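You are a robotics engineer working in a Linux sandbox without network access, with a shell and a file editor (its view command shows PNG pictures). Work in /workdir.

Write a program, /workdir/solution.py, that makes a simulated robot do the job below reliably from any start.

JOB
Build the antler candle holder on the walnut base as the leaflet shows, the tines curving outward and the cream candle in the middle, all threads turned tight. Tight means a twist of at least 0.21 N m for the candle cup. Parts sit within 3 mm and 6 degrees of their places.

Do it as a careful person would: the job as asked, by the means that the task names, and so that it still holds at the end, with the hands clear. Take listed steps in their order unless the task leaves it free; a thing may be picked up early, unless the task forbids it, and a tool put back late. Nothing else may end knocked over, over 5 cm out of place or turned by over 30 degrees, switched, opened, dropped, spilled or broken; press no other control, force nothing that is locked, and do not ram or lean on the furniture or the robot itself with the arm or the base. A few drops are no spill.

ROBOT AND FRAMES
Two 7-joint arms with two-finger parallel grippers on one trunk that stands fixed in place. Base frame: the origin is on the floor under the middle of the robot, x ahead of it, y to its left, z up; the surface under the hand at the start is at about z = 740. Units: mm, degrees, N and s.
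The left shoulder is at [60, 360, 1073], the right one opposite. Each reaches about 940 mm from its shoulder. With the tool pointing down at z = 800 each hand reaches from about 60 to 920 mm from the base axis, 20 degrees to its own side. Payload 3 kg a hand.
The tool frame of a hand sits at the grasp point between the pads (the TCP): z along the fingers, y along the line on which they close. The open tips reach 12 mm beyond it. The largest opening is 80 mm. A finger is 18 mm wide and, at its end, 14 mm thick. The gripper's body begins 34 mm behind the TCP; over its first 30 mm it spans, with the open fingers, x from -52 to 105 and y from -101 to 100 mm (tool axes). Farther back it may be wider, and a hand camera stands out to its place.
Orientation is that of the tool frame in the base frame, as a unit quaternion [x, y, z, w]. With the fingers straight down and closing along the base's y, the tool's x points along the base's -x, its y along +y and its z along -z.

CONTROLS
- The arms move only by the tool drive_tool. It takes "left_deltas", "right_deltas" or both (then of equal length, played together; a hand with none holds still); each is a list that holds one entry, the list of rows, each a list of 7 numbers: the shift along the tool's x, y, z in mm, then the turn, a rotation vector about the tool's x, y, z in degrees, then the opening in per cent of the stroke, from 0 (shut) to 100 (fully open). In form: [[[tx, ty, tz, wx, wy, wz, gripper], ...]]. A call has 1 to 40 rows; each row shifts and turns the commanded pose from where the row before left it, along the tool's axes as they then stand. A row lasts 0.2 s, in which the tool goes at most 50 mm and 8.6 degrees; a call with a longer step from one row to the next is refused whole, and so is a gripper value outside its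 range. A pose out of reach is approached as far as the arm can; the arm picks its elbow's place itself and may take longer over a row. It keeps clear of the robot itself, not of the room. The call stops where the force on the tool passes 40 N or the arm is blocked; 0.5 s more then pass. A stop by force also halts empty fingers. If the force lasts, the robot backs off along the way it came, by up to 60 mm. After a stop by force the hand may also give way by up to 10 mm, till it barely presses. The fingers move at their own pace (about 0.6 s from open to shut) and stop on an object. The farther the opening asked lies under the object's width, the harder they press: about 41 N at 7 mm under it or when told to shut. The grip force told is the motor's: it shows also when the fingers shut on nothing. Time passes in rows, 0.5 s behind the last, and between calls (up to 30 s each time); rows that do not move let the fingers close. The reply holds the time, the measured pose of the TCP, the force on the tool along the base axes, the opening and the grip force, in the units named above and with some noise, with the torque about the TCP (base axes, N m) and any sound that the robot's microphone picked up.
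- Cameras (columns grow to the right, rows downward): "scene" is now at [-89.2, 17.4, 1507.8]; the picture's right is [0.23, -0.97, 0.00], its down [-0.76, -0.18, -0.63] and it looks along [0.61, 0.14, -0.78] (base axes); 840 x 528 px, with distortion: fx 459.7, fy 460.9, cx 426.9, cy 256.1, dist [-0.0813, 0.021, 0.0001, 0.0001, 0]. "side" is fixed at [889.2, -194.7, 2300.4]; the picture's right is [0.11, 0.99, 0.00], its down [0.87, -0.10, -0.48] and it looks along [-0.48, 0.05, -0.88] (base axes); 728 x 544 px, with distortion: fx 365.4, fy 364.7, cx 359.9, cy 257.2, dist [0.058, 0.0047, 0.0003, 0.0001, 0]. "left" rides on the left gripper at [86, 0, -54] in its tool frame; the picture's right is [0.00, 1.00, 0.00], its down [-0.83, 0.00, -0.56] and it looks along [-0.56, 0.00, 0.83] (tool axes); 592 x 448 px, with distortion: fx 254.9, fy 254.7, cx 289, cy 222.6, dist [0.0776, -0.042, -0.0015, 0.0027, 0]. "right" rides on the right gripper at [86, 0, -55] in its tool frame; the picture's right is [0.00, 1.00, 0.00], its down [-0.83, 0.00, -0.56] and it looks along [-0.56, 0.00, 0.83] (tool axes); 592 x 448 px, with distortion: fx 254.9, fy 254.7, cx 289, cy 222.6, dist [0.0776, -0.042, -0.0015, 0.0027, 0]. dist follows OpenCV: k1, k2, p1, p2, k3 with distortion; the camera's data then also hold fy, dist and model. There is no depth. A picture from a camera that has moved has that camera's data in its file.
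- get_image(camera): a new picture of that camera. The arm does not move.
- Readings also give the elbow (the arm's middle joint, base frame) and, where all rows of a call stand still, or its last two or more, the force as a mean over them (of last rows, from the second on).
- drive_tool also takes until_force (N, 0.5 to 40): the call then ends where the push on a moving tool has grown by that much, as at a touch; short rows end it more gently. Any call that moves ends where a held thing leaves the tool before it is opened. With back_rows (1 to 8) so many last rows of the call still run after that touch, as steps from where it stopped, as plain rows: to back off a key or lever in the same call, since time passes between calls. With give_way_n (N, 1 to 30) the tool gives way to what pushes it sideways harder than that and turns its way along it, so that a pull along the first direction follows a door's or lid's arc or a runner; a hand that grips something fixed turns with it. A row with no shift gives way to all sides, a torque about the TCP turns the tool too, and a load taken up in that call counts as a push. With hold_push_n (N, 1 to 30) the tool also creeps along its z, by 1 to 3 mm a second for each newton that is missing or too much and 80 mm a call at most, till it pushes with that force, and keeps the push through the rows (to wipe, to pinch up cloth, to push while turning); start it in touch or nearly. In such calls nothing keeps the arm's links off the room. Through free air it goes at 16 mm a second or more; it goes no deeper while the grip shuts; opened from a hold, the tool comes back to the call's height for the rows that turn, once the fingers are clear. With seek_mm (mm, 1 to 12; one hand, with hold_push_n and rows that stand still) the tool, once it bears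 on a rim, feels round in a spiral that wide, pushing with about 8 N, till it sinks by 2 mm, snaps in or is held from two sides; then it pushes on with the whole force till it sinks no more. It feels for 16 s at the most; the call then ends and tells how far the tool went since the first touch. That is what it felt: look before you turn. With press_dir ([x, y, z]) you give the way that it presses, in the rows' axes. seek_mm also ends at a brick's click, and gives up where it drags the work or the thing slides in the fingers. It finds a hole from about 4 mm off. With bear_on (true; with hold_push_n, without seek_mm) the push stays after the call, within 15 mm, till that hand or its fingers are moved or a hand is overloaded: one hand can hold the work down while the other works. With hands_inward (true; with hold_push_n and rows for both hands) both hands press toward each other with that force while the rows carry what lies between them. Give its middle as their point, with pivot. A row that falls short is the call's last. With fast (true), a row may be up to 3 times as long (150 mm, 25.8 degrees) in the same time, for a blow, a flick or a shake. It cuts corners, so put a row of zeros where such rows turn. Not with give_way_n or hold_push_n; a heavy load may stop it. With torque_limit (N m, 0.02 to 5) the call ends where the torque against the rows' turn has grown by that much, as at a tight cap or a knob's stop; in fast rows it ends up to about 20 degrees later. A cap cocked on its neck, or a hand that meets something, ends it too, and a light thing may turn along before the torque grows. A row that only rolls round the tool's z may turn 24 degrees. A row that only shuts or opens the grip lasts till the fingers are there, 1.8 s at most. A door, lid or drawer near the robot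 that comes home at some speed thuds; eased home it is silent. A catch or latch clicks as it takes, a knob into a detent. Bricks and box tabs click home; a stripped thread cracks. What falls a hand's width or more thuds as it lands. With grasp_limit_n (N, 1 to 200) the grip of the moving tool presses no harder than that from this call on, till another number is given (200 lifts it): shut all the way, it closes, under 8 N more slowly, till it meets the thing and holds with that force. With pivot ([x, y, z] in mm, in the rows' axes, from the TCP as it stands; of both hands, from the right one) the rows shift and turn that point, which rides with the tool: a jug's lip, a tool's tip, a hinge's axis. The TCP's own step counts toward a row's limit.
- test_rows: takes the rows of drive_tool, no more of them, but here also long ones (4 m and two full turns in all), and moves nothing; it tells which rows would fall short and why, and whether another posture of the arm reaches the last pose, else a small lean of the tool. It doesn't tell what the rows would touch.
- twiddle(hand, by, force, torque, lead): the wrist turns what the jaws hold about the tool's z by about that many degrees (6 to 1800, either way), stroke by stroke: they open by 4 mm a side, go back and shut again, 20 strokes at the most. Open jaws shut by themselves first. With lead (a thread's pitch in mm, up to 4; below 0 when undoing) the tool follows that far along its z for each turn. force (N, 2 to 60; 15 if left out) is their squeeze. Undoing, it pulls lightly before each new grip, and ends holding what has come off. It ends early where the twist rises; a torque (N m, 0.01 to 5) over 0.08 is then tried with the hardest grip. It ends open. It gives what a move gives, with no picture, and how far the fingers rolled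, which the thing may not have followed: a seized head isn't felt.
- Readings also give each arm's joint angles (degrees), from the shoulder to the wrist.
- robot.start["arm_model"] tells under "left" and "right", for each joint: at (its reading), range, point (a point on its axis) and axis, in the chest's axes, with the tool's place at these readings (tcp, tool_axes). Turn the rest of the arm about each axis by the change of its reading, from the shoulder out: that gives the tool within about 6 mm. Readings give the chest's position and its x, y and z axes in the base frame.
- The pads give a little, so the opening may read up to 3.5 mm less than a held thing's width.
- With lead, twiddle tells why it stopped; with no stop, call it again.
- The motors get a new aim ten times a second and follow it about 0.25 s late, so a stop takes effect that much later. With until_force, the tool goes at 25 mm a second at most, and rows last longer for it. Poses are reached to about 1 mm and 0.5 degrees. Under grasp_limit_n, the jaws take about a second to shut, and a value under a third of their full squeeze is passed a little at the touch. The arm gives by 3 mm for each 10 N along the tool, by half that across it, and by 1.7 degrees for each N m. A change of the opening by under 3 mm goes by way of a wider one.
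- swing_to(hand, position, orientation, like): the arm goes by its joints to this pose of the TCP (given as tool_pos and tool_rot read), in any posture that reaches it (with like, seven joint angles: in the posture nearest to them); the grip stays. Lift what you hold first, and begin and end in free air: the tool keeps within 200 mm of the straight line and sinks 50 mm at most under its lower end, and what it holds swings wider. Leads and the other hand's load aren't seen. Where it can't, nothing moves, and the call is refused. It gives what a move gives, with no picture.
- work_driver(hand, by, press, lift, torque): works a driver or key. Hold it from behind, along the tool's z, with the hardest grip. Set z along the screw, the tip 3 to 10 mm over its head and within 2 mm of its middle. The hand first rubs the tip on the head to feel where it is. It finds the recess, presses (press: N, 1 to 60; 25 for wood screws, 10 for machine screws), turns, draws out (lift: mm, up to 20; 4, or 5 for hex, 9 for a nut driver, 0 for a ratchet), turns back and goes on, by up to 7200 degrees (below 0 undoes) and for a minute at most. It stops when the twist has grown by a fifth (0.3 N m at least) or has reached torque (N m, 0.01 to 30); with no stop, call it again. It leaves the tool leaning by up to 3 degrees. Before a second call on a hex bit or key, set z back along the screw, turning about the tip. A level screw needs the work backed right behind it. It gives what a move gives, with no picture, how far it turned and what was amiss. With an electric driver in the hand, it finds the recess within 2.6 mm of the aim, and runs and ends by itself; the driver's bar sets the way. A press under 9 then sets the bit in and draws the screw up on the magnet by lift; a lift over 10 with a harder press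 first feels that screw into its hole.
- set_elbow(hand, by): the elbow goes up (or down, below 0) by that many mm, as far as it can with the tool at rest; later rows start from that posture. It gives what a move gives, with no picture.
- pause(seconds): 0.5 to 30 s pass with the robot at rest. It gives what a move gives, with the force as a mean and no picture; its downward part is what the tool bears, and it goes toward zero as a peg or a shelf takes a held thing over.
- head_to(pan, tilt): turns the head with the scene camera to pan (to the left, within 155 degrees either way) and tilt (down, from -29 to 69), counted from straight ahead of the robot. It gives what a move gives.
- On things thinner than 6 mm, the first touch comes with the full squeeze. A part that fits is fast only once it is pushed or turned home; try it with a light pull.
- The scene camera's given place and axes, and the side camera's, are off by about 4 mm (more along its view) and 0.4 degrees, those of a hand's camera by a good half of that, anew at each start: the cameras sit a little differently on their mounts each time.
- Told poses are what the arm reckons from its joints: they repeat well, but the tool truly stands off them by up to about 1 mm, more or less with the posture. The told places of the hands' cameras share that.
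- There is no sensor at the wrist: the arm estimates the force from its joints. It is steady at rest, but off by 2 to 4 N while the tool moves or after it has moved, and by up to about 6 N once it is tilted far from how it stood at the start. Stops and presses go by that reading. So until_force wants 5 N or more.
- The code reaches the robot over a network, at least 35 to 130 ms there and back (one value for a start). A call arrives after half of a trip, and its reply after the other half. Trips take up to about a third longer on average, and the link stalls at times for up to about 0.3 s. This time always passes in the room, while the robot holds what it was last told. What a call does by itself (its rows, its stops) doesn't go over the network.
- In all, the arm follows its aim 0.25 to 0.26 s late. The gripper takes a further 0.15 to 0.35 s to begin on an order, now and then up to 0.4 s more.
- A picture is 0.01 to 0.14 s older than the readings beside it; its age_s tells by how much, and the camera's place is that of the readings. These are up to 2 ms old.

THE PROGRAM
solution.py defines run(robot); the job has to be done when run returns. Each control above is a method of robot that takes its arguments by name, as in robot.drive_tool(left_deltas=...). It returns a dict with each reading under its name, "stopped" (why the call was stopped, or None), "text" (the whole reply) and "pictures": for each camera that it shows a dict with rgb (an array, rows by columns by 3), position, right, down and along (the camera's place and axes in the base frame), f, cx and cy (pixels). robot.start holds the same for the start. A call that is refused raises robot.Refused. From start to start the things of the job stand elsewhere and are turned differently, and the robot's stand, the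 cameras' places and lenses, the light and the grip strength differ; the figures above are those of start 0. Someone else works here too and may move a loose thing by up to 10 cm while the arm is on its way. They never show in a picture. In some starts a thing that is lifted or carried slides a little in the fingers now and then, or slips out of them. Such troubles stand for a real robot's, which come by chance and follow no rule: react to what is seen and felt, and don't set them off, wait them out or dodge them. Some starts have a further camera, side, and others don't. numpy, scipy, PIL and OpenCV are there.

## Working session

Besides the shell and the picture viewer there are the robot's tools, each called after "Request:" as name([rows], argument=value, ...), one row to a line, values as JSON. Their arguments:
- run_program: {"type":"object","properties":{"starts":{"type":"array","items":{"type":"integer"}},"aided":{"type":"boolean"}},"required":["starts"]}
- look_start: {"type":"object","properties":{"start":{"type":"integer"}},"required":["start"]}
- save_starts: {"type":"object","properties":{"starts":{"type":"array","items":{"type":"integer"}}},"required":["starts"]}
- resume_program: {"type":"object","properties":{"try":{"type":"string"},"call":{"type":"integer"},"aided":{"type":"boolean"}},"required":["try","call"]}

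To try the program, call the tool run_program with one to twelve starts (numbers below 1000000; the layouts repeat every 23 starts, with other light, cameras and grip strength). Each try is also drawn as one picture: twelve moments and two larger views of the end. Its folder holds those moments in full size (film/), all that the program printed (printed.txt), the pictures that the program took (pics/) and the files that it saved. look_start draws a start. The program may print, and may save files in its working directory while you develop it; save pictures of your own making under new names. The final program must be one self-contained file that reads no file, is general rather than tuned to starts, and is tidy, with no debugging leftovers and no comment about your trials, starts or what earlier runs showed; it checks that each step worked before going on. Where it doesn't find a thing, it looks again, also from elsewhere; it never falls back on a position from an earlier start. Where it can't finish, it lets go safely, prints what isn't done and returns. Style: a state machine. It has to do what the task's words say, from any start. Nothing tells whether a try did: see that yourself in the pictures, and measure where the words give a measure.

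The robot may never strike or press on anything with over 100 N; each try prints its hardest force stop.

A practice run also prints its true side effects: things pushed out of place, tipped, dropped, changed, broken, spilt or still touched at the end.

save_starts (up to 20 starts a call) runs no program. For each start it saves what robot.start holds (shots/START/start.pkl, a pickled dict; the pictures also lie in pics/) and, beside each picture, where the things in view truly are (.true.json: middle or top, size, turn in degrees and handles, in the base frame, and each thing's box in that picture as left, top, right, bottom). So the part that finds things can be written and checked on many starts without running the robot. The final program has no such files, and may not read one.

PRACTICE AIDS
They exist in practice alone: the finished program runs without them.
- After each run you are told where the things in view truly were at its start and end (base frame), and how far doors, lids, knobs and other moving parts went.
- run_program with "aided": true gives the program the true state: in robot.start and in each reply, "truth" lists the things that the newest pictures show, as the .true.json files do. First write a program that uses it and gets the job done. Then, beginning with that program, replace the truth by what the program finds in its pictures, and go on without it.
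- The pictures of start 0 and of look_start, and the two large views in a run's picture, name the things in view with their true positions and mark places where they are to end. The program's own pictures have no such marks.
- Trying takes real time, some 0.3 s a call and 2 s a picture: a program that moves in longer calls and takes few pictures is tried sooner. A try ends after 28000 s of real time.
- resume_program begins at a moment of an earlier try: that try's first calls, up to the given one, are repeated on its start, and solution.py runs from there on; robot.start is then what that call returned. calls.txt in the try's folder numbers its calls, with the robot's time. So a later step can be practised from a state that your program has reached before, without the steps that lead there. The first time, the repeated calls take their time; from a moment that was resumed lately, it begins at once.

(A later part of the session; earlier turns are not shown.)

```bash
cd /workdir/dev; sed -n 331,610p src/g_job.py
```

```text
        self.world.chart(views)
        self.take_in(views, usual_rests)
        return State.CHOOSE

    def survey(self):
        """Looks over the whole table again."""
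        self.park_both()
        views = [arm.develop(snapshot) for arm, snapshots in self.sweep().items() for snapshot in snapshots]
        self.take_in(views, fallen_rests)
        return State.CHOOSE

    def choose(self):
        """Decides which part is taken next, by which arm and how."""
        if not self.seats or self.attempts_left <= 0:
            return State.FINISH
        if not self.views:
            return State.SURVEY
        self.attempts_left -= 1
        kind = self.seats[0].kind
        if self.mounting and self.mounting.doubts < 2 and self.world.missing(kind):
            return State.REGRIP
        self.mounting = None
        for ways, most in self.ways_to(self.world.of_kind(kind)):
            choice, cost = self.best_of(ways)
            if cost < most:
                self.arm, self.purpose, self.grasp = choice
                return State.NUDGE if self.purpose is State.NUDGE else State.PICK
        return State.SEEK

    def seek(self):
        """Takes a close look where a part seems out of reach, or where a missing one may be."""
        world, kind = self.world, self.seats[0].kind
        if kind not in self.to_inspect:
            suspects = [thing for confidence, thing in world.suspects(kind, self.views, odd_rests)
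                        if confidence > 0.25 and world.is_new(thing)]
            self.to_inspect[kind] = suspects[:2] + world.of_kind(kind) + suspects[2:]
        if self.to_inspect[kind]:
            thing, *later = self.to_inspect[kind]
            self.to_inspect[kind] = [other for other in later if norm(other.heart - thing.heart) > 45]
            world.standing = [other for other in world.standing if other is not thing]
            self.look_for(kind, thing.heart, self.left if thing.heart[1] > 0 else self.right)
            return State.CHOOSE
        self.attempts_left -= 3
        raise Setback(f"no {kind.name} is to be had")

    def reach_for(self, grasp, confidence):
        """Looks at the chosen part from close by and feels the fingers down to it."""
        arm, thing = self.arm, grasp.thing
        self.failed_poses.append(grasp.pose)
        self.park(self.other(arm))
        self.travel(arm, shift(grasp.back) @ grasp.pose, max(grasp.opening, 30.0))
        if locate(thing, [arm.look()], FLAT_LEEWAY, self.world.besides(thing)) < confidence:
            self.world.standing.remove(thing)
            raise Setback(f"the {thing.kind.name} is not where it was")
        arm.opening = grasp.opening
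        arm.go(shift(0.8 * grasp.back) @ grasp.pose)
        if arm.feel(origin(grasp.pose) - origin(arm.pose), force=9.0, pace=5.0) > 4:
            raise Setback(f"the fingers met something on the way to the {thing.kind.name}")

    def nudge(self):
        """Pushes a part that can't be gripped where it is to where there is more room."""
        arm, nudge, kind = self.arm, self.grasp, self.grasp.thing.kind
        self.reach_for(nudge, confidence=0.35)
        self.world.standing.remove(nudge.thing)
        arm.feel(nudge.way, force=9.0, pace=5.0)
        arm.go(shift(nudge.back - 3 * unit(nudge.way)) @ arm.aim)
        if not self.look_for(kind, nudge.thing.heart + 0.7 * nudge.way, arm):
            raise Setback(f"the {kind.name} is not where it was pushed")
        return State.CHOOSE

    def pick(self):
        """Grips the chosen part and lifts it. In a tight spot that may jog others, so a survey follows."""
        arm, grasp = self.arm, self.grasp
        cramped = grasp.play == TIGHT_PLAY
        self.reach_for(grasp, confidence=0.45)
        arm.grip(grasp.squared(arm.pose), grasp.width, gently=cramped)
        if cramped:
            self.views = []
        self.world.standing.remove(grasp.thing)
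        lift = [shift((CANDLE_DEPTH + 4) * Z) @ arm.aim] if grasp.thing.sunk > -np.inf else []
        arm.go(*lift, shift(grasp.back) @ arm.aim)
        if not grasp.thing.fallen:
            self.failed_poses.pop()
        return self.purpose

    def set_down(self):
        """Leaves the held part on a free place of the table."""
        arm = self.left if self.left.held else self.right
        kind, grasp = arm.held.kind, self.best_place(arm)
        if grasp is None:
            raise Setback(f"there is no free place for the {kind.name}")
        self.failed_poses.append(grasp.pose)
        self.park(self.other(arm))
        self.travel(arm, shift((80 if kind is TINE else 50) * Z) @ grasp.pose)
        arm.feel(origin(grasp.pose - arm.pose) - Z, force=6.0, pace=3.0)
        arm.let_go(min(OPEN, grasp.opening))
        arm.go(shift(grasp.back) @ arm.aim)
        self.failed_poses.pop()
        if not self.look_for(kind, grasp.thing.heart, arm):
            raise Setback(f"the {kind.name} is not where it was left")
        return State.CHOOSE

    def hand_over(self):
        """The right hand holds its tine up and the left one takes it by the tip."""
        left, right = self.left, self.right
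        meeting = self.best_meeting()
        if meeting is None:
            raise Setback("the hands have no room to meet")
        offer, take = meeting
        self.travel(right, offer)
        tine = right.load
        fingers = [apply(right.pose, piece) for piece in hand_pieces(right.width)[1:]]
        obstacles, views = self.obstacles(left), []
        ready = tine.pose @ take.hold @ shift(-LOOK_BACK * Z)
        aside, _ = cheapest([(0.1 * abs(abs(spin) - 90) + 5 * pose[:3, 0] @ -offer[:3, 2], pose)
                             for spin in (90, -90, 60, -60) for pose in [ready @ turn(spin * Z)]],
                            lambda pose: obstacles.cost([(pose, OPEN)]))
        for pose in ([] if aside is None else [aside]) + [ready]:
            self.travel(left, pose, OPEN)
            view = left.look()
            eye = origin(view.pose)
            view.open = view.open_past([p for p in fingers if norm(p.mean(0) - eye) < norm(origin(offer) - eye)])
            views.insert(0, view)
        slips = ([shift(slide * X) for slide in (0, 5, -5, 10)] + [turn(pivot * Y) for pivot in (-10, 10, -25, -45)]
                 + [turn(roll * X) for roll in (30, -30, 60, -60, 90, -90)])
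        agreement, seen = best_fit([right.held.moved(right.pose @ slip) for slip in slips], views,
                                   (3, 3, 3, 0.5, 3, 2), frame=right.pose, reach=8.0, slack=0.4)
        if agreement < 0.22:
            raise Setback("the tine has shifted in the right hand")
        if norm(seen.cloud - tine.cloud, axis=1).max() > 12:
            right.held = seen.moved(inv(right.pose))
            raise Setback("the tine has turned in the right hand")
        goal = seen.pose @ take.hold
        left.jaws(take.opening)
        left.settle(goal @ shift(-40 * Z))
        if left.feel(origin(goal) - origin(left.pose), force=9.0, pace=5.0) > 3:
            raise Setback("the left hand met something on the way to the tine")
        left.grip(seen, take.width)
        right.let_go(40)
        right.go(right.aim @ shift(-70 * Z))
        return State.MOUNT

    def mount(self):
        """Takes the held part over its seat and measures both."""
        arm, seat = self.left, self.seats[0]
        self.park(self.right)
        goal, _ = self.best_mounting(arm.held, min(OPEN, arm.width + 14))
        if goal is None:
            raise Setback(f"the seat of the {seat.kind.name} is out of reach")
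        mounting = Mounting(inv(self.world.base.pose) @ goal @ arm.held.pose, inv(arm.held.pose), arm.width)
        self.travel(arm, shift((seat.depth + 25) * Z) @ goal)
        view = arm.look()
        self.gauge(arm, view)
        self.find_base(view, self.world.base.heart)
        self.mounting = mounting
        return State.INSERT

    def insert(self):
        """Feels the held part into its seat, trying round about if it lands on the rim."""
        arm, seat, target = self.left, self.seats[0], self.target
        stop = THREAD_LENGTH if seat.kind is CUP else drop_height(seat, arm.held)
        force, pace = (6.0, 1.5) if seat.kind is TINE else (8.0, 3.0)
        axes = unit(arm.pose[:2, :2].T) * np.copysign(1, arm.pose[:3, 1] @ target[:3, 1])
        if arm.feel(origin(target - arm.load.pose) + (seat.depth + 6) * Z) > 2:
            arm.note_slide(-self.entered)
        for poke in POKES:
            arm.settle(shift((*poke @ axes, seat.depth + 5)) @ target @ inv(arm.held.pose))
            arm.feel((stop - seat.depth - 8) * Z, force, pace)
            if self.entered > np.clip(0.6 * (seat.depth - stop), 3, 10):
                return State.SCREW if seat.kind is CUP else State.PRESS
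            arm.note_slide(max(0, -self.entered - 1.5))
            arm.go(shift((max(0, self.entered) + 4) * Z) @ arm.aim)
        raise Setback(f"the {seat.kind.name} does not find its seat")

    def press(self):
        """Pushes the part home and lets go. The crown slides down the rest of its stud by itself."""
        arm, seat = self.left, self.seats[0]
        if seat.kind is not CROWN:
            arm.feel((self.entered - seat.depth - 8) * Z, force=18.0, pace=3.0)
            if not -min(8, 0.45 * seat.depth) < self.entered - seat.depth < 6:
                raise Setback(f"the {seat.kind.name} does not go home")
        arm.let_go(self.mounting.opening)
        return State.CHECK

    def screw(self):
        """Runs the cup down with a light grip, which slips at the bottom, and then tightens it."""
        arm, cup = self.left, self.mounting
        arm.let_go(cup.width + 11)
        while cup.turned < 1.6 * THREAD_TURN:
            thread_left = THREAD_LENGTH * max(0, 1 - cup.turned / THREAD_TURN)
            stroke = LONG_STROKE if thread_left else SHORT_STROKE
            arm.roll_by(arm.roll_range.mean() - stroke / 2 - arm.roll)
            rise = (self.target @ cup.hold - arm.pose)[2, 3] + thread_left
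            if abs(rise) > 2:
                arm.go(shift(rise * Z) @ arm.aim)
            arm.spin(cup.width, stroke, THREAD_PITCH)
            cup.turned += stroke
            if cup.turned >= THREAD_TURN:
                arm.roll_by(-stroke / 2)
                if arm.tighten(cup.width, FULL_TWIST) or arm.tighten(cup.width, LEAST_TWIST):
                    return State.CHECK
        raise Setback("the cup does not come tight")

    def check(self):
        """Backs off and sees that the part is in its seat."""
        arm, seat, mounting = self.left, self.seats[0], self.mounting
        part = Thing(seat.kind, seat.pose, seat.depth if seat.kind in (RED, CREAM) else 0.0)
        arm.go(arm.aim @ shift(-45 * Z))
        confidence, seen = self.see_mounted(part, arm.look())
        if confidence < 0.45:
            for view in self.close_views(arm, seen.heart, 1):
                confidence, seen = max((confidence, seen), self.see_mounted(part, view), key=lambda pair: pair[0])
        if confidence < 0.32 and not mounting.felt_again:
            raise Setback(f"the {seat.kind.name} is not in its seat")
        if seat.kind is TINE and self.attempts_left > 0:
            mounting.askew = heading((inv(self.target) @ seen.pose)[:3, 0])
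            if abs(mounting.askew) > MOST_ASKEW:
                return State.REGRIP
        self.world.built.append(part)
        self.seats.pop(0)
        self.mounting, self.attempts_left = None, ATTEMPTS_A_STEP
        return State.CHOOSE

    def regrip(self):
        """Takes hold again of a part that may be in its seat, and turns it as the leaflet shows."""
        arm, kind, mounting = self.left, self.seats[0].kind, self.mounting
        self.attempts_left -= 3
        mounting.doubts += 1
        askew = turn(mounting.askew * Z)
        self.park(self.right)
        self.travel(arm, self.target @ askew @ mounting.hold @ shift(-70 * Z), mounting.opening)
        if kind is CROWN:
            return State.CHECK
        self.find_base(arm.look(), self.world.base.heart, [Thing(kind, mounting.place)])
        goal = self.target @ askew @ mounting.hold
        arm.settle(goal @ shift(-45 * Z))
        if arm.feel(origin(goal - arm.pose)) > 4:
            raise Setback("the fingers met something at the seat")
        arm.grip(Thing(kind, self.target @ askew), mounting.width)
        mounting.askew, mounting.doubts, mounting.felt_again = 0.0, 0, True
        if kind is CUP:
            return State.SCREW
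        arm.go(self.target @ mounting.hold)
        return State.PRESS

    def recover(self):
        """Gets the hands clear and empty after a setback; the table is then looked over afresh."""
        if self.attempts_left < -3:
            return State.FINISH
        self.views = []
        for arm in sorted((self.left, self.right), key=lambda arm: arm.way_out is None):
            if arm.way_out is not None:
                arm.go(shift(arm.way_out - origin(arm.aim)) @ arm.aim)
            here, above = (self.obstacles(arm).gap(shift(up * Z) @ arm.aim, arm.width, True) for up in (0, 45))
            if above > here + 1:
                arm.go(shift(45 * Z) @ arm.aim)
        return State.SET_DOWN if self.left.held or self.right.held else State.CHOOSE

    def finish(self):
        """Tells what is not done, lowers what is still held and takes the hands clear."""
        print("Not done: " + ", ".join(seat.kind.name for seat in self.seats) if self.seats else "All done.")
        for arm in (self.right, self.left):
            if arm.held:
                arm.feel((TABLE - arm.pose[2, 3]) * Z)
                arm.let_go(min(OPEN, arm.width + 20))
        self.park_both()
        return State.END


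def run(robot):
    Job(robot).run()
```

```bash
cd /workdir/dev; cat src/d_arm.py
```

```text
# ----------------------------------------------------------------------------- the arms

OPEN, LIGHT_GRIP, SLIDE_ROOM = 80.0, 8.0, 10.0
SHOULDERS = np.array([(60, 360, 1073), (60, -360, 1073.0)])
UPPER_ARM, FOREARM, FOREARM_KINK = 326.6, 392.8, 12.1
WRIST_BACK, WRIST_ASIDE = 207.0, 88.0
LONGEST_STRETCH, LEAST_SPARE_ROLL, ELBOW_ROOM = 715.0, 18.0, 195.0
SIDESTEPS = -np.array([(0, 0, 0), (0, 70, 0), (80, 0, 0), (0, 120, 0), (110, 70, 0), (100, 25, 0),
                       (170, 0, 0), (200, 110, 0)])
LIMB_RADII = np.array([48, 50, 50, 52, 55, 60, 50, 70])
# Boxes round the hand in the tool frame. A finger's are counted from its pad.
BODY_BOXES = np.array([[(-21, -88, -70), (21, 88, -34)], [(-16, -100, -70), (16, 100, -41)],
                       [(-32, -102, -105), (32, 102, -70)], [(-52, -18, -82), (-21, 18, -46)],
                       [(70, -14, -83), (95, 14, -46)], [(95, -14, -83), (109, 14, -60)],
                       [(21, -8, -95), (70, 8, -62)], [(0, -75, -150), (75, 75, -105)],
                       [(-45, -45, -160), (45, 45, -105)]], float)
FINGER_BOXES = np.array([[(-9, 0, -7), (9, 14, 12)], [(-9, 8, -15), (9, 21, -7)],
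                         [(-10, 12, -34), (10, 26.5, -15)]], float)


class Setback(Exception):
    """A step did not go as planned."""


class Posture(NamedTuple):
    """How an arm stands: shoulder to wrist, the wrist's angles and the centres of LIMB_RADII."""

    stretch: float
    bend: float
    roll: float
    spare_roll: float
    swivel: float
    limbs: np.ndarray


def hand_boxes(opening):
    finger = FINGER_BOXES + opening / 2 * Y
    return np.vstack([finger, np.sort(finger * (1, -1, 1), 1), BODY_BOXES])


@functools.cache
def hand_corners(opening):
    return np.vstack([box(*corners.T) for corners in hand_boxes(opening)])


def gap_to(boxes, pose, points, most=20.0):
    """The distance from boxes that ride on a pose to the nearest of the points, up to most."""
    own = apply(inv(pose), points)
    own = own[own[:, 2] < boxes[:, 1, 2].max() + most]
    own = own[((own > boxes[:, 0].min(0) - most) & (own < boxes[:, 1].max(0) + most)).all(1)]
    for low, high in boxes:
        near = own[own[:, 2] < high[2] + most]
        most = norm(near - near.clip(low, high), axis=1).min(initial=most)
    return most


@functools.cache
def hand_cloud(opening):
    return np.vstack([skin(box(*corners.T), 8.0) for corners in hand_boxes(opening)])


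def edge_points(boxes):
    """Points along the edges of boxes, the corners first."""
    pairs = [pair for corners in boxes for pair in itertools.combinations(box(*corners.T), 2)
             if np.count_nonzero(pair[0] - pair[1]) == 1]
    return np.vstack([box(*corners.T) for corners in boxes]
                     + [np.linspace(a, b, int(norm(b - a) / 30) + 2)[1:-1] for a, b in pairs])


BODY_EDGES = edge_points(BODY_BOXES)
BALL = unit(skin(box(*[(-1, 1)] * 3), 0.5))


def table_tone(views):
    """The colour of the table: the greenest one that is common in these views."""
    places = grid(np.arange(300, 800, 8.0), np.arange(-300, 500, 8.0), TABLE)
    tones = np.vstack([view.read(view.tone, pixels)[view.read(view.open, pixels) > 0, :2]
                       for view in views for pixels in [view.project(places)]])
    tone = np.median(tones[tones[:, 0] <= np.percentile(tones[:, 0], 30)], 0)
    for _ in range(5):
        tone = np.median(tones[norm(tones - tone, axis=1) < 0.08], 0)
    return tone


def drive(rows, **options):
    """Plays rows, given for each arm, together; returns why the robot stopped early, if it did."""
    length = max(map(len, rows.values()))
    rows = {arm: own + [arm.row()] * (length - len(own)) for arm, own in rows.items()}
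    for first in range(0, length, 40):
        deltas = {arm.name + "_deltas": [own[first:first + 40]] for arm, own in rows.items()}
        reading = next(iter(rows)).robot.drive_tool(**deltas, **options)
        for arm in rows:
            arm.reading = reading
        if reading["stopped"]:
            return reading["stopped"]
    return None


def go_together(paths):
    """Takes each arm through its list of poses in free air."""
    stopped = drive({arm: arm.rows_through(path) for arm, path in paths.items()})
    arrived = [arm.note_arrival(path[-1]) for arm, path in paths.items()]
    for arm in paths:
        arm.check_hold()
    if stopped or not all(arrived):
        raise Setback(stopped or "an arm fell short of its goal")


class Arm:
    """One arm with its gripper and its camera."""

    def __init__(self, robot, name):
        self.robot, self.name, self.reading = robot, name, robot.start
        self.model = model = robot.start["arm_model"][name]
        self.chest = shift(robot.start["chest position"])
        self.shoulder = apply(self.chest, model["point"][1])
        self.roll_sign = np.sign(np.dot(model["axis"][6], model["tool_axes"][2]))
        self.roll_range = np.sort(self.roll_sign * np.array(model["range"][6]))
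        self.aim = self.pose
        self.way_out = None
        self.opening = OPEN
        self.held = None
        self.held_width = 0.0
        self.camera_offsets = []
        self.mount, self.table_tone = CAMERA_MOUNT, np.zeros(2)

    @property
    def pose(self):
        pose = shift(self.reading[self.name + "_tool_pos"])
        pose[:3, :3] = Rotation.from_quat(self.reading[self.name + "_tool_rot"]).as_matrix()
        return pose

    @property
    def width(self):
        return self.reading[self.name + "_gripper_width"]

    @property
    def joints(self):
        return np.array(self.reading[self.name + "_joint angles"])

    @property
    def roll(self):
        return self.roll_sign * self.joints[6]

    @property
    def load(self):
        """The held part in the base frame; held has it in the tool frame."""
        return self.held.moved(self.pose)

    def forward(self, joints):
        """The tool's pose and the places of the elbow and the wrist at some joint angles."""
        model, motion, places = self.model, self.chest, []
        for change, point, axis in zip(joints - model["at"], model["point"], np.array(model["axis"])):
            places.append(apply(motion, point))
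            motion = motion @ about(point, turn(change * axis))
        tool = shift(model["tcp"])
        tool[:3, :3] = np.transpose(model["tool_axes"])
        return motion @ tool, places[3], places[4]

    def joints_for(self, pose, elbow_limit, from_here=False):
        """Joint angles for a pose: near the present ones, or with the elbow up and right of a limit."""
        _, bend, roll, _, swivel, limbs = self.posture(pose)
        low, high = np.transpose(self.model["range"])
        pan = heading(limbs[4] - self.shoulder) * self.model["axis"][0][2]
        seed = self.joints if from_here else [pan, 30, 0, 100, 0, bend, self.roll_sign * roll]

        def misses(joints):
            tool, elbow, wrist = self.forward(joints)
            unwanted = joints - seed if from_here else np.r_[
                0 if swivel else joints[2], wrist - limbs[4], 10 * max(0, elbow[1] - elbow_limit),
                10 * (joints - joints.clip(low + 12, high - 12))]
            return np.r_[((tool - pose)[:3] * (200, 200, 200, 1)).ravel(), 0.01 * unwanted]

        return least_squares(misses, seed, ftol=1e-4).x

    def swivelled(self, pose, swivel):
        """The posture at a pose with the elbow swung inward from straight up, by radians."""
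        axis, ahead = pose[:3, 2], unit(origin(pose) - self.shoulder)
        leftward = unit(np.cross(Z, ahead))
        upward, inward = np.cross(axis, leftward), -np.sign(self.shoulder[1])
        up = np.cos(swivel) * Z + np.sin(swivel) * inward * leftward
        knuckle = origin(pose) - WRIST_BACK * axis
        for _ in range(3):
            rise = ahead @ upward
            aside = ahead + (np.hypot(rise, 0.38) - rise) * upward + 0.11 * inward * leftward
            aside = unit(aside - (aside @ axis) * axis)
            wrist = knuckle - WRIST_ASIDE * aside
            stretch, out = norm(wrist - self.shoulder), unit(wrist - self.shoulder)
            cosine = (stretch ** 2 + FOREARM ** 2 - UPPER_ARM ** 2) / (2 * stretch * FOREARM)
            dip = np.arccos(min(cosine, 1)) + np.radians(FOREARM_KINK)
            ahead = np.cos(dip) * out - np.sin(dip) * unit(up - up @ out * out)
        roll, middle = -heading(-aside @ pose[:3, :3]), self.roll_range.mean()
        plate = wrist + 75 * inward * np.cross(aside, axis)
        limbs = np.array([knuckle + 40 * axis, knuckle, knuckle - 38 * axis, (wrist + knuckle) / 2,
                          wrist, plate, plate - 100 * ahead, wrist - 220 * ahead])
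        return Posture(stretch, heading((ahead @ axis, ahead @ aside)), middle + wrap(roll - middle),
                       np.ptp(self.roll_range) / 2 - abs(wrap(roll - middle)), swivel, limbs)

    def posture(self, pose):
        """How the arm is likely to stand: elbow up, unless the wrist needs more room to roll."""
        posture = self.swivelled(pose, 0.0)
        for swivel in (0.25, 0.5, 0.75):
            if posture.spare_roll < LEAST_SPARE_ROLL:
                posture = max(posture, self.swivelled(pose, swivel), key=lambda p: p.spare_roll)
        return posture

    def strain(self, pose):
        """How awkward a pose is for the arm: nought if easy, infinite if out of reach."""
        stretch, bend, _, spare_roll, swivel, _ = self.posture(pose)
        if not (220 < stretch < LONGEST_STRETCH and 0 < bend < 150 and spare_roll > LEAST_SPARE_ROLL):
            return np.inf
        return (0.15 * max(0, stretch - 665) + 0.02 * max(0, 32 - bend) ** 2
                + 0.15 * max(0, 45 - spare_roll) + 12 * swivel)

    def between(self, start, goal, step=45.0, step_angle=8.3):
        """Poses that ease from one to the other, rolling the way round that the wrist allows."""
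        way = origin(goal) - origin(start)
        swing = tip_over(start[:3, 2], goal[:3, 2])
        change = self.posture(goal).roll - self.posture(start).roll
        roll = change + wrap(turn_of(inv(swing @ start) @ goal)[2] - change)
        rows = max(norm(way) / step, np.hypot(roll, norm(turn_of(swing))) / step_angle)
        count = int(np.ceil(rows)) + (3 if rows > 0.1 else 1)
        from_end = np.minimum(np.arange(count), np.arange(count)[::-1]) + 0.5
        pace = np.sin(np.minimum(from_end / 3, 1) * np.pi / 2) ** 2
        return [shift(s * way) @ about(origin(start), turn(s * turn_of(swing))) @ start @ turn(s * roll * Z)
                for s in np.cumsum(pace) / pace.sum()]

    def row(self, step=np.eye(4)):
        return [float(v) for v in (*origin(step), *turn_of(step), 100 * self.opening / OPEN)]

    def rows_through(self, path):
        poses = [self.aim]
        for goal in path:
            poses += self.between(poses[-1], goal)
        return [self.row(inv(a) @ b) for a, b in zip(poses, poses[1:])]

    def note_arrival(self, goal):
        """Keeps track of the commanded pose; tells whether the tool got to the goal, else eases off."""
        miss = inv(goal) @ self.pose
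        off = max(norm(origin(miss)), 1.5 * norm(turn_of(miss)))
        share = 1.0 if off > 1.8 else 0.3
        self.aim = goal @ shift(share * origin(miss)) @ turn(share * turn_of(miss))
        self.way_out = None
        if off >= 6 and not self.reading["stopped"]:
            count = int(off / 10) + 2
            drive({self: [self.row(shift(2 * origin(miss) / count))] * count})
            self.aim = self.pose
        return off < 6

    def check_hold(self):
        if self.held and self.width < 2.5:
            name, self.held = self.held.kind.name, None
            raise Setback(f"the {name} slipped out of the fingers")

    def note_slide(self, drop):
        """Takes in that the held part hangs lower than was thought, having slid along the fingers."""
        self.held = self.held.moved(shift(drop / -self.pose[2, 2] * Z))

    def go(self, *path):
        go_together({self: path})

    def swing(self, goal, joints, splits=2):
        """Goes to a pose by the joints, ending in a given posture. A way that is refused is halved."""
        try:
            self.reading = self.robot.swing_to(
                hand=self.name, position=origin(goal).tolist(), like=joints.tolist(),
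                orientation=Rotation.from_matrix(goal[:3, :3]).as_quat().tolist())
        except self.robot.Refused:
            if not splits:
                return self.go(goal)
            halfway = (self.joints + joints) / 2
            self.swing(self.forward(halfway)[0], halfway, splits - 1)
            return self.swing(goal, joints, splits - 1)
        arrived = self.note_arrival(goal)
        self.check_hold()
        if self.reading["stopped"] or not arrived:
            raise Setback(self.reading["stopped"] or "an arm fell short of its goal")

    def settle(self, goal):
        """Goes to a pose and then takes out what is left of the error."""
        self.go(goal)
        miss = origin(goal) - origin(self.pose)
        if norm(miss[:2]) > 0.45:
            self.go(shift(0.6 * miss) @ self.aim)

    def feel(self, way, force=7.0, pace=4.0):
        """Moves slowly along a vector till it meets something; returns how far it fell short."""
        if self.way_out is None:
            self.way_out = origin(self.aim)
        count = max(1, int(np.ceil(norm(way) / pace)))
        step = shift(way @ self.aim[:3, :3] / count)
        touched = drive({self: [self.row(step)] * count}, until_force=force)
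        gone = (origin(self.pose) - origin(self.aim)) @ unit(way)
        self.aim = shift(gone * unit(way) if touched else way) @ self.aim
        self.check_hold()
        return norm(way) - gone

    def press(self, force):
        """Pushes along the tool with a force, which stays on after it."""
        drive({self: [self.row()] * 3}, hold_push_n=force)
        self.aim = self.pose

    def roll_by(self, degrees, lead=0.0, pace=24.0, **options):
        """Rolls about the tool's axis, going along it by lead for each full turn."""
        count = max(1, int(np.ceil(abs(degrees) / pace)))
        step = shift(lead * degrees / 360 / count * Z) @ turn(0.9999 * degrees / count * Z)
        stopped = drive({self: [self.row(step)] * count}, **options)
        self.aim = self.pose
        return stopped

    def expect_width(self, width, opening):
        """Checks that the jaws are on a thing of this width. If they only pinch its edge, they let go."""
        if abs(self.width - width) > 4:
            if self.width > 2.5:
                self.jaws(opening)
            raise Setback("what is to be turned is not between the jaws")

    def spin(self, width, degrees, lead):
        """Grips a nut lightly, runs it along its thread and lets go."""
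        opening = self.opening
        self.jaws(0.0, grasp_limit_n=LIGHT_GRIP)
        self.expect_width(width, opening)
        self.roll_by(degrees, lead)
        self.expect_width(width, opening)
        self.jaws(opening)

    def tighten(self, width, torque):
        """Grips a nut hard, bears down, turns slowly and lets go; tells whether the twist got this high."""
        opening = self.opening
        self.jaws(0.0, grasp_limit_n=200)
        self.expect_width(width, opening)
        self.press(6.0)
        stopped = self.roll_by(26, pace=1.0, torque_limit=torque)
        self.jaws(opening)
        return "torque" in (stopped or "")

    def jaws(self, opening, **options):
        self.opening = opening
        drive({self: [self.row()]}, **options)

    def grip(self, thing, width, gently=False):
        """Shuts the jaws on a thing of some width and checks that they stopped on it."""
        wide = self.opening
        if gently:
            self.jaws(0.0, grasp_limit_n=LIGHT_GRIP - 1)
        self.jaws(0.0, grasp_limit_n=200)
        if not 0.7 * width - 2 < self.width < wide - 2:
            self.jaws(wide)
            raise Setback(f"the jaws did not shut on the {thing.kind.name}")
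        self.held, self.held_width = Thing(thing.kind, inv(self.pose) @ thing.pose), width

    def let_go(self, opening):
        self.held = None
        self.jaws(opening)

    def snapshot(self):
        """A picture of the hand's camera, with the pose of the tool that it was taken at."""
        view = View(self.robot.get_image(camera=self.name)["pictures"][self.name])
        tool = view.pose @ inv(CAMERA_MOUNT)
        self.camera_offsets.append(origin(tool) - origin(self.pose))
        view.tool = shift(-np.median(self.camera_offsets, 0)) @ tool
        view.opening = self.width
        return view

    def calibrate(self, snapshots):
        """Learns where the camera sits and how it sees the table from snapshots with open jaws."""
        self.mount = shift(mount_error(snapshots, OPEN)) @ CAMERA_MOUNT
        self.table_tone = table_tone(snapshots)

    def develop(self, view):
        """Applies the calibration to a snapshot and masks the fingers."""
        view.pose = view.tool @ self.mount
        view.tone[..., :2] -= self.table_tone
        pieces = hand_pieces(view.opening)
        if self.held:
            pieces = [np.maximum(piece, (2, -np.inf, -np.inf)) for piece in pieces]
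        view.open = view.open_past([apply(view.tool, piece) for piece in pieces])
        return view

    def look(self):
        return self.develop(self.snapshot())


class Obstacles:
    """What one arm has to keep clear of: points, the table and the walls at its left and back."""

    def __init__(self, arm, points, walls):
        self.arm, self.points, self.walls = arm, points, walls
        self.tree = cKDTree(points, balanced_tree=False)
        self.elbow_limit = walls[1] - ELBOW_ROOM

    def gap(self, pose, opening, carrying=False):
        """The room left round the hand and forearm at a pose, up to 20 mm."""
        corners = apply(pose, hand_corners(round(opening)))
        if (corners[:, 2].min() < TABLE + 0.9 or corners[-8 * len(BODY_BOXES):, 2].min() < TABLE + 3
                or (corners[:, :2] > self.walls).any()):
            return 0.0
        limbs = self.arm.posture(pose).limbs
        limb_room = np.minimum((self.walls - limbs[:, :2]).min(1),
                               self.tree.query(limbs, distance_upper_bound=95)[0])
        gap = min((self.walls - corners[:, :2]).min(), (limb_room - LIMB_RADII).min(), 20.0)
        if gap <= 0:
            return 0.0
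        boxes = hand_boxes(opening)
        if carrying and self.arm.held:
            cloud = self.arm.held.cloud
            boxes = np.vstack([boxes, [[cloud.min(0), cloud.max(0) + SLIDE_ROOM * Z]]])
            corners = np.vstack([corners, apply(pose, box(*boxes[-1].T))])
        near = self.points
        for axis in (2, 1, 0):
            low, high = corners[:, axis].min() - gap, corners[:, axis].max() + gap
            near = near[(near[:, axis] > low) & (near[:, axis] < high)]
        return gap_to(boxes, pose, near, gap)

    def cost(self, stations):
        """The cost of passing through stations, each a pose and an opening; infinite if it can't."""
        strain, gap = 0.0, 12.0
        for pose, opening in stations:
            strain = max(strain, self.arm.strain(pose))
            if strain == np.inf or (gap := min(gap, self.gap(pose, opening))) < 1.5:
                return np.inf
        return strain + 0.12 * (12 - gap) ** 2

    def straight_is_free(self, start, goal, room):
        poses = self.arm.between(start, goal, 25.0, 12.0)[1:-1]
        return all(self.gap(pose, self.arm.opening, True) >= room for pose in poses)

    def swing_is_free(self, start, goal, room):
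        """Whether the arm can go from some joint angles straight to others."""
        arm = self.arm
        if (abs(goal - np.transpose(arm.model["range"])).min() < 4
                or (goal != goal.clip(*np.transpose(arm.model["range"]))).any()):
            return False
        way = [arm.forward(joints) for joints in np.linspace(start, goal, int(norm(goal - start) / 6) + 4)]
        widest = max(self.elbow_limit + 25, way[0][1][1] + 1)
        lowest = min(way[0][0][2, 3], way[-1][0][2, 3]) - 40
        return all(elbow[1] < widest and tool[2, 3] > lowest and self.gap(tool, arm.opening, True) >= room
                   for tool, elbow, _ in way)

    def exits(self, pose, height, room):
        """Yields the ways from a pose to one that has room and is at least this high, as lists of poses."""
        least = min(0.67 * room, self.gap(pose, self.arm.opening, True) - 1)
        for step in SIDESTEPS + max(0, height - pose[2, 3]) * Z:
            end, corner = shift(step) @ pose, shift(step * (1, 0, 1)) @ pose
            if self.gap(end, self.arm.opening, True) >= room and self.arm.posture(end).stretch < LONGEST_STRETCH:
                for way in ([pose, end], [pose, corner, end])[:1 + bool(step[1])]:
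                    if all(self.straight_is_free(a, b, least) for a, b in zip(way, way[1:])):
                        yield way
                        break

    def route(self, goal, room):
        """The lowest way to a goal that has some room: straight out, by the joints, and straight in.

        Returns the poses of the way out, those of the way in and the joint angles at the first of
        these, which are None if only a straight way is free. Returns None if there is no way.
        """
        arm, start = self.arm, self.arm.aim
        level, pairs = max(start[2, 3], goal[2, 3]), []
        for height in (TABLE, *(level + np.array([-60, 0, 30, 60, 100, 140, 190, 250]))):
            outs, ins = ([(way, arm.joints_for(way[-1], self.elbow_limit, pose is start))
                          for way in itertools.islice(self.exits(pose, height, room), 4)] for pose in (start, goal))
            for (out, first), (into, last) in itertools.product(outs, ins):
                if self.swing_is_free(first, last, room - 2):
                    return out, into[::-1], last
                pairs.append((out, into[::-1], None))
        return next((pair for pair in pairs if self.straight_is_free(pair[0][-1], pair[1][0], room)), None)


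def cheapest(options, extra, patience=80):
    """Of (cost, option) pairs, one that costs little with extra(option) added, and that cost."""
    best, least = None, np.inf
    for cost, option in sorted(options, key=lambda pair: pair[0]):
        patience -= best is not None
        if cost + 1 >= least or (patience < 0 and cost + 6 >= least):
            break
        total = cost + extra(option)
        if total < least:
            best, least = option, total
    return best, least
```

```bash
cd /workdir/dev; cat src/c_vision.py; cat tap.py; cat t_drop.py; cat lg.sh
```

```text
# ----------------------------------------------------------------------------- pictures

CAMERA_MOUNT = np.array([[0, -0.8267, -0.5627, 85.65], [1, 0, 0, 0],
                         [0, -0.5627, 0.8267, -54.7], [0, 0, 0, 1]])
FINGER = [np.vstack([box((-9, 9), (0, 14.2), (-7, 8.4)), box((-4, 4), (0, 14.2), (12,))]),
          np.vstack([box((-9, 9), (8, 15.5), (-7,)), box((-9, 9), (17, 26.5), (-23,))]),
          box((-10, 10), (12, 26.5), (-34, -23))]
PALM = box((-18, 18), (-100, 100), (-40, -35))
# Edges of a finger that its camera sees: two ends and the way to the brighter side.
FINGER_EDGES = [((9, 9.2, -5), (9, 9.2, 1), Y), ((9, 9.2, 1), (9, 9.2, 6.5), Y),
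                ((9, 14.2, -5), (9, 14.2, 6.5), -Y),
                ((9, 1, 8.9), (9, 7.5, 8.9), Z), ((-9, 1.5, -5.7), (-9, 7, -5.7), -Z)]
# Ranges of log(R/G) and log(B/G), counted from the colour of the table.
COLOURS = {"table": ((-0.2, 0.07), (-0.25, 0.1)), "bone": ((0.1, 0.32), (-0.48, 0.13)),
           "cream": ((0.1, 0.26), (-0.2, 0.1)), "wood": ((0.24, 0.6), (-0.42, 0.12)),
           "brass": ((0.12, 2.0), (-4, -0.45)), "red": ((0.6, 4), (-0.42, 0.5))}
TABLE_TINT, RACK_TINT = (-1, 0.095), (0.218, 0.31)
EDGE_WEIGHTS, DEEPEST_YELLOW = np.array([3.0, 1.0, 0.7]), -0.75


class View:
    """A picture without lens distortion, with its camera's pose (x right, y down, z ahead)."""

    def __init__(self, picture):
        self.pose = np.eye(4)
        self.pose[:3] = np.stack([picture[k] for k in ("right", "down", "along", "position")], 1)
        self.lens = np.array([[picture["f"], 0, picture["cx"]],
                              [0, picture.get("fy", picture["f"]), picture["cy"]], [0, 0, 1.0]])
        rgb = np.asarray(picture["rgb"], np.float32)
        maps = cv2.initUndistortRectifyMap(self.lens, np.array(picture.get("dist", [0.0] * 5)),
                                           None, self.lens, rgb.shape[1::-1], cv2.CV_32FC1)
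        self.rgb = cv2.remap(rgb, *maps, cv2.INTER_CUBIC, borderMode=cv2.BORDER_REPLICATE)
        self.open = cv2.remap(np.ones(rgb.shape[:2], np.uint8), *maps, cv2.INTER_NEAREST)
        red, green, blue = np.log(cv2.GaussianBlur(self.rgb, (0, 0), 0.7).clip(0) + 4).T
        self.tone = np.ascontiguousarray(np.array([red - green, blue - green, green]).T)
        self.colours = {}
        self.tool = self.opening = None

    def project(self, points):
        seen = apply(inv(self.pose), points)
        return (seen / np.maximum(seen[..., 2:], 1.0)) @ self.lens[:2].T

    @staticmethod
    def read(image, pixels):
        """The image's values at any array of pixels; nought outside it."""
        flat = np.clip(pixels, -99, 9999).reshape(-1, 2).astype(np.float32)
        rows = np.pad(flat, ((0, 512 - len(flat) % 512), (0, 0))).reshape(-1, 512, 2)
        values = cv2.remap(image, rows, None, cv2.INTER_LINEAR).reshape(-1, *image.shape[2:])
        return values[:len(flat)].reshape(pixels.shape[:-1] + image.shape[2:])

    def colour(self, name):
        """How well each pixel matches a colour, from 0 to 1."""
        if name not in self.colours:
            (a0, a1), (b0, b1) = COLOURS[name]
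            a, b = self.tone[..., 0], self.tone[..., 1]
            inside = np.minimum.reduce([a - a0, a1 - a, (b - b0) / 2, (b1 - b) / 2])
            self.colours[name] = np.clip(0.5 + inside / 0.06, 0, 1)
            if name == "bone":
                self.colours[name][self.expanse(a > 0.25, *RACK_TINT)] = 0
        return self.colours[name]

    def expanse(self, mask, least_tint, most_tint):
        """The large connected areas within a mask that have a certain tint."""
        tint = cv2.GaussianBlur(self.tone[..., 0] + self.tone[..., 1] / 2, (0, 0), 1.0)
        labels, _ = ndimage.label(mask & (tint > least_tint) & (tint < most_tint))
        return (labels > 0) & (np.bincount(labels.ravel())[labels] > 1800)

    def bare_table(self):
        """The mask of the open table, without the patches that are seen through hollow things."""
        return self.expanse(self.colour("table") * self.open > 0.6, *TABLE_TINT).astype(np.uint8)

    def shows_table(self, points):
        return self.read(self.bare_table, self.project(points)) > 0

    def open_past(self, pieces):
        """The mask of the pixels that these convex bodies do not cover."""
        covered = np.zeros_like(self.open)
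        for corners in pieces:
            hull = cv2.convexHull(np.clip(self.project(corners), -9999, 9999).astype(np.float32))
            cv2.fillConvexPoly(covered, np.round(hull).astype(np.int32), 1)
        return self.open & ~cv2.dilate(covered, np.ones((5, 5), np.uint8))

    def open_to(self, point, things):
        """The mask of the pixels not covered by those things that are nearer than a point."""
        eye = origin(self.pose)
        return self.open_past([piece for thing in things
                               if norm(thing.heart - point) < 200 + thing.kind.radius
                               for piece in thing.pieces_before(point, eye)])


def hand_pieces(opening):
    return [PALM] + [(piece + opening / 2 * Y) * (1, side, 1) for piece in FINGER for side in (1, -1)]


def mount_error(views, opening):
    """How far a hand's camera sits off its nominal mount, judged by where it sees the fingers."""
    view, light = views[0], np.mean([v.rgb.mean(2) for v in views], 0)
    light = cv2.GaussianBlur(np.sqrt(light.clip(0)), (0, 0), 0.7)
    points, brighter = [], []
    for (a, b, way), side in itertools.product(FINGER_EDGES, (1, -1)):
        points.extend((np.linspace(a, b, 6) + opening / 2 * Y) * (1, side, 1))
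        brighter.extend([way * (1, side, 1)] * 6)
    tool = view.pose @ inv(CAMERA_MOUNT)
    best = np.zeros(3)
    for step, count, across in ((0.8, 12, 0.9), (0.25, 6, 0.5), (0.06, 6, 0.5)):
        tries = best + box(*[step * np.arange(-count, count + 1)] * 3)
        bright, dark = (view.read(light, view.project(apply(
            tool, np.add(points, np.multiply(brighter, s)) - tries[:, None]))) for s in (across, -across))
        best = tries[np.argmax((bright - dark).mean(1))]
    return best


# ----------------------------------------------------------------------------- fitting

def outline(thing, view, step=2.5):
    """Points on a thing's silhouette: yields (colour, points, outward normals in the picture)."""
    hulls = []
    for (colour, _), corners in zip(thing.kind.pieces, thing.pieces):
        pixels = view.project(corners)
        order = cv2.convexHull(pixels.astype(np.float32), returnPoints=False).ravel()
        order = np.r_[order, order[0]]
        sides = np.diff(pixels[order], axis=0)
        normals = unit(sides)[:, ::-1] * (1, -1)
        hulls.append((colour, corners[order], np.r_[0, np.cumsum(norm(sides, axis=1))], normals,
                      np.sum(normals * pixels[order[1:]], 1)))
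    for colour, corners, way, normals, _ in hulls:
        count = int(np.clip(way[-1] / step, 4, 150))
        at = np.interp((np.arange(count) + 0.5) / count * way[-1], way, np.arange(len(way)))
        side = np.minimum(at.astype(int), len(normals) - 1)
        points = corners[side] + (at - side)[:, None] * (corners[side + 1] - corners[side])
        beyond = view.project(points) + 0.7 * normals[side]
        free = np.all([(beyond @ n.T > d).any(1) for c, _, _, n, d in hulls if c == colour], 0)
        free &= (points - origin(thing.pose)) @ thing.axis > thing.sunk
        yield colour, points[free], normals[side][free]


def mark_lines(thing, view):
    """Points on the marks that face the camera, in the form that outline gives."""
    for centre, radius, side in thing.kind.marks:
        if side * unit(origin(view.pose) - apply(thing.pose, centre)) @ thing.axis > 0.25:
            points = apply(thing.pose, ring(radius, 0) + centre)
            pixels = view.project(points)
            along = unit(np.roll(pixels, -1, 0) - np.roll(pixels, 1, 0))
            yield "mark", points, along[:, ::-1] * (-side, side)


def find_edges(thing, view, mask, reach):
    """For each visible point of the model's lines, how far off the edge is in the picture.

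    Returns the points, their normals, the offsets in pixels, how clear each edge is (0 to 1) and
    which of the points are on marks.
    """
    steps = np.arange(-reach - 2, reach + 2.01, 0.5)
    at = steps[4:-4]
    found = []
    for colour, points, normals in itertools.chain(outline(thing, view), mark_lines(thing, view)):
        line = view.project(points)[:, None] + steps[:, None] * normals[:, None]
        seen = view.read(mask, line[:, abs(steps) <= 1.5]).all(1)
        line = line[seen]
        tone = view.read(view.tone, line).clip((-np.inf, DEEPEST_YELLOW, -np.inf))
        change = tone[:, 6:-2] - tone[:, 2:-6]
        if colour == "mark":
            light = np.exp(tone[..., 2] + tone[..., 0])
            strength = 2 * (light[:, 6:-2] - light[:, 2:-6]).clip(0) / light.mean(1, keepdims=True)
        else:
            match = view.read(view.colour(colour), line)
            strength = (norm(change * EDGE_WEIGHTS, axis=2) * (0.2 + 0.8 * match[:, :-8])
                        * (1 - 0.75 * match[:, 8:]))
        peak = np.argmax(strength * (1 - 0.4 * (at / reach) ** 2), 1)
        top = strength[np.arange(len(peak)), peak]
        crest = (strength - 0.6 * top[:, None]).clip(0) * (abs(at - at[peak, None]) < 1.6) + 1e-9
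        found.append((points[seen], normals[seen], crest @ at / crest.sum(1), np.minimum(top / 0.3, 1),
                      np.full(len(top), colour == "mark")))
    return [np.concatenate(column) for column in zip(*found)]


def fit(thing, views, leeway, others=(), frame=None, reach=5.0, slack=1.5):
    """Moves a thing till its lines lie on the edges in the views; returns the share that do.

    leeway is how far it may plausibly be off along and about the axes of frame (the base's axes
    at its heart if left out). Views after the first may each be off by slack pixels or so.
    """
    frame = shift(thing.heart) if frame is None else frame
    rest = inv(frame) @ thing.pose
    masks = [view.open_to(thing.heart, [o for o in others if o is not thing]) for view in views]
    stiffness = 1 / np.maximum(np.r_[leeway, 0, 0, [slack] * (2 * len(views) - 2)], 1e-3) ** 2
    moved = np.zeros(len(stiffness))
    for span in (reach, reach, max(3.0, reach // 2), 3.0, 2.0, 2.0, 2.0):
        system, pull = np.diag(stiffness), -stiffness * moved
        agreed, marks = [], []
        centre = origin(frame) + frame[:3, :3] @ moved[:3]
        for i, (view, mask) in enumerate(zip(views, masks)):
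            slip = slice(6 + 2 * i, 8 + 2 * i)
            view.lens[:2, 2] += moved[slip]
            points, normals, offsets, clear, on_mark = find_edges(thing, view, mask, span)
            view.lens[:2, 2] -= moved[slip]
            pixels = view.project(points)
            slope = np.stack([np.sum((view.project(points + 0.1 * axis) - pixels) * normals, 1)
                              for axis in frame[:3, :3].T], 1) * 10
            rows = np.zeros((len(points), len(moved)))
            rows[:, :3], rows[:, slip] = slope, normals
            rows[:, 3:6] = np.radians(np.cross((points - centre) @ frame[:3, :3], slope))
            weight = clear / (1 + (offsets / (0.4 * span)) ** 2) ** 2
            system += rows.T * weight @ rows
            pull += rows.T @ (weight * offsets)
            agreed.extend((abs(offsets) < np.maximum(1.0, 0.7 * norm(slope, axis=1))) * clear)
            marks.extend(on_mark)
        moved += np.linalg.solve(system, pull)
        thing.pose = frame @ shift(moved[:3]) @ turn(moved[3:6]) @ rest
    share = sum(agreed) / max(len(agreed), 20)
    return min(share, np.mean(agreed, where=marks) + 0.2) if sum(marks) >= 20 else share


def best_fit(guesses, *arguments, doubt=0.0, **options):
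    """Fits several guesses of a thing, the likeliest first; returns the best (agreement, thing).

    Any but the first has to agree better by doubt.
    """
    return max(((fit(thing, *arguments, **options) - 0.02 * rank - doubt * (rank > 0), thing)
                for rank, thing in enumerate(guesses)), key=lambda pair: pair[0])


def likeness(thing, views, masks, offsets=np.zeros((1, 3))):
    """For each offset, how well the colours bear out a thing's silhouette and how much is in view."""
    total = count = shown = 0
    for view, mask in zip(views, masks):
        lines = [line[1:] for line in outline(thing, view, 4.0) if line[0] == thing.kind.colour]
        points, normals = (np.concatenate(column) for column in zip(*lines))
        slide = view.project(thing.heart + offsets) - view.project(thing.heart)
        pixels = view.project(points) + slide[:, None]
        scale = view.lens[0, 0] / apply(inv(view.pose), thing.heart)[2]
        margin = normals * max(2.0, 2.5 * scale, 0.05 * (thing.kind.radius - 30) * scale)
        inner, outer = pixels - margin, pixels + 1.4 * margin
        own, table = view.colour(thing.kind.colour), view.colour("table")
        seen = view.read(mask, inner) * view.read(mask, outer)
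        score = view.read(own, inner) * (1 - 0.8 * view.read(own, outer)) - view.read(table, inner)
        total, count, shown = total + (seen * score).sum(1), count + seen.sum(1), max(shown, len(points))
    return total / np.maximum(count, 0.5 * shown + 1), count / (shown + 1)


def locate(thing, views, leeway, others, radius=9.0):
    """Finds a thing again near where it was; returns the confidence, a half if it is hidden."""
    masks = [view.open_to(thing.heart, others) for view in views]
    if likeness(thing, views, masks)[1][0] < 0.3:
        return 0.5
    steps = np.arange(-radius, radius + 0.1, 1.5)
    offsets = box(steps, steps, (0,))
    scores, _ = likeness(thing, views, masks, offsets)
    thing.pose = shift(offsets[np.argmax(scores - 0.01 * norm(offsets, axis=1))]) @ thing.pose
    return (fit(thing, views, leeway, others) + likeness(thing, views, masks)[0][0]) / 2


def best_views(point, views, others, count=4):
    """The nearest views in which a point is not hidden."""
    showing = (view for view in sorted(views, key=lambda v: norm(origin(v.pose) - point))
               if view.read(view.open, view.project(point))
               and view.read(view.open_to(point, others), view.project(point)))
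    return list(itertools.islice(showing, count))


def search(rests, views, places, allowed, others, leeway):
    """Looks for a part in any of its resting poses at the allowed places of a grid.

    Returns (confidence, thing) for each likely spot, the best first.
    """
    kind = rests[0].kind
    hearts = places * (1, 1, 0) + rests[0].heart[2] * Z
    taller = [piece for other in others for piece in other.pieces if piece[:, 2].max() > hearts[0, 0, 2]]
    seen = own = table = 0
    for view in views:
        pixels = view.project(hearts)
        match = view.open * view.colour(kind.colour)
        seen += view.read(np.maximum(match, view.open_past(taller)), pixels)
        own += view.read(match, pixels)
        table += view.read(view.open * view.colour("table"), pixels)
    seeds = allowed & (own > 0.4 * seen) & (table < 0.25 * seen)
    if kind.colour == "wood":
        seeds = (ndimage.uniform_filter(seeds * 1.0, 33) > 0.4) & ndimage.minimum_filter(table <= 0.4 * seen, 27)
    labels, count = ndimage.label(ndimage.uniform_filter(seeds * 1.0, 3) > 0.7)
    found = []
    for label in range(1, count + 1):
        spots = hearts[labels == label]
        centre = spots[np.argmin(norm(spots - spots.mean(0), axis=1))]
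        near = best_views(centre, views, others)
        if len(spots) < 3 or not near:
            continue
        masks = [view.open_to(centre, others) for view in near]
        offsets = spots - centre
        if len(spots) > 400:
            offsets = np.unique(np.round(offsets / 6), axis=0) * 6
        guesses = []
        for rest in rests:
            thing = rest.moved(shift(centre * (1, 1, 0)))
            scores, _ = likeness(thing, near[:3], masks, offsets)
            guesses.append((scores.max(), thing.moved(shift(offsets[scores.argmax()]))))
        guesses.sort(key=lambda guess: -guess[0])
        for score, thing in guesses[:8 if kind is TINE else 2]:
            if score > max(0.2, 0.6 * guesses[0][0]):
                edges = fit(thing, near, leeway, others)
                found.append(((edges + likeness(thing, near, masks)[0][0]) / 2, thing))
    return sorted(found, key=lambda find: -find[0])

# ===== development wrapper
import pickle,time,traceback,os
np.set_printoptions(suppress=True,precision=1,linewidth=200)
def log(*a):
    with open('log.txt','a') as f: print(*a,file=f)
class Tap:
    def __init__(s,robot): s._r=robot;s.start=robot.start;s.Refused=robot.Refused;s.n=0;s.rec=[];s.truth=None;s.t=0;s.last=robot.start
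    def __getattr__(s,name):
        if name.startswith('_'): raise AttributeError(name)
        def call(**k):
            try: r=getattr(s._r,name)(**k)
            except s.Refused as e: log('!! refused',name,str(e)[:300]);raise
            s.n+=1;s.rec.append((name,k,{a:b for a,b in r.items() if a!='pictures'}))
            if name=='get_image': s.truth=r.get('truth');log(s.n,'pic',k['camera']);return r
            s.t=r['t'];s.last=r
            extra=[l[:110] for l in r['text'].split('\n') if not l.startswith(('left_','right_','left joints','right joints','chest','head','t:','stops so'))]
            for h in('left','right'):
                if h+'_deltas' in k or k.get('hand')==h or (name=='pause' and h=='left'):
                    log(s.n,h[0],name[:3],len(k.get(h+'_deltas',[[]])[0]),*['%s=%s'%(a[:9],b) for a,b in k.items() if 'deltas' not in a and name!='swing_to'],'t',r['t'],'p',np.array(r[h+'_tool_pos']),'F',np.round(r[h+'_contact_force']).astype(int),'Tz',r[h+'_torque'][2],'w',r[h+'_gripper_width'],round(r[h+'_gripper_force']),'q',*np.round(r[h+'_joint angles']).astype(int),'ey',round(r[h+'_elbow'][1]),*extra)
            return r
        return call

DROP={};_pk=Job.pick;_wt=Job.ways_to
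def pick(s):
    nx=_pk(s);arm=s.arm;k=s.seats[0].kind
    if k in DROP or arm.held.kind is not k: return nx
    rng=np.random.default_rng(int(abs(arm.pose[:3,3].sum())*1000));p=arm.aim;seat=origin(s.world.base.pose@s.seats[0].pose);ob=s.obstacles(arm)
    for i in range(60):
        goal=shift(rng.uniform(0,.75)*(seat-origin(p))*(1,1,0)+rng.uniform(10,60)*Z)@p@turn(rng.uniform(15,65)*(1-i/80)*Y)
        if ob.cost([(goal,70)])<8 and ob.gap(goal,70,True)>15:break
    else: return nx
    s.travel(arm,goal);DROP[k]=[t.heart for t in s.world.of_kind(k)];log('    DROP',k.name,origin(goal));arm.let_go(min(80,arm.width+25));s.robot.pause(seconds=1)
    raise Setback('dropped '+k.name)
def ways_to(s,things):
    k=s.seats[0].kind
    if k in DROP: things=[t for t in things if all(norm(t.heart-h)>12 for h in DROP[k])]
    elif k is CUP and things:
        c=[t['centre'] for r in [s.robot.start]+[r[2] for r in s.robot.rec] for t in r.get('truth',[]) if 'cup' in t['name']][-1]
        things=[min(things,key=lambda t:norm(t.heart-c))]
    log('    known',[(t.heart.round().tolist(),round(angle(t.axis,Z)),round(heading(t.axis))) for t in things])
    return _wt(s,things)
Job.pick=pick;Job.ways_to=ways_to
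#!/bin/bash
# lg.sh folder [from] [to] : short log, without plain moves
f=$(ls -d /workdir/runs/$1* | tail -1); awk -v a=${2:-0} -v b=${3:-99999} '{if($1+0>0)n=$1+0; if(n>=a&&n<=b)print}' $f/log.txt | sed -E "s/ hand=.* t ([0-9.]+) p / t \1 p /" | sed 's/ q .* ey [0-9-]*//; s/stopped in row/STOP/; s/the force on the tool/force/; s/; the commanded.*//; s/ dri / /; s/ Tz [-0-9.]*//; s/  */ /g; s/\[ /[/g' | cut -c1-150 | if [ -z "$4" ]; then grep -E '^(==|!!| )|=|STOP|reach|sound' | grep -v '== choose\|== pick\|== check\|grasp_lim=8\|seconds='; else cat; fi
```

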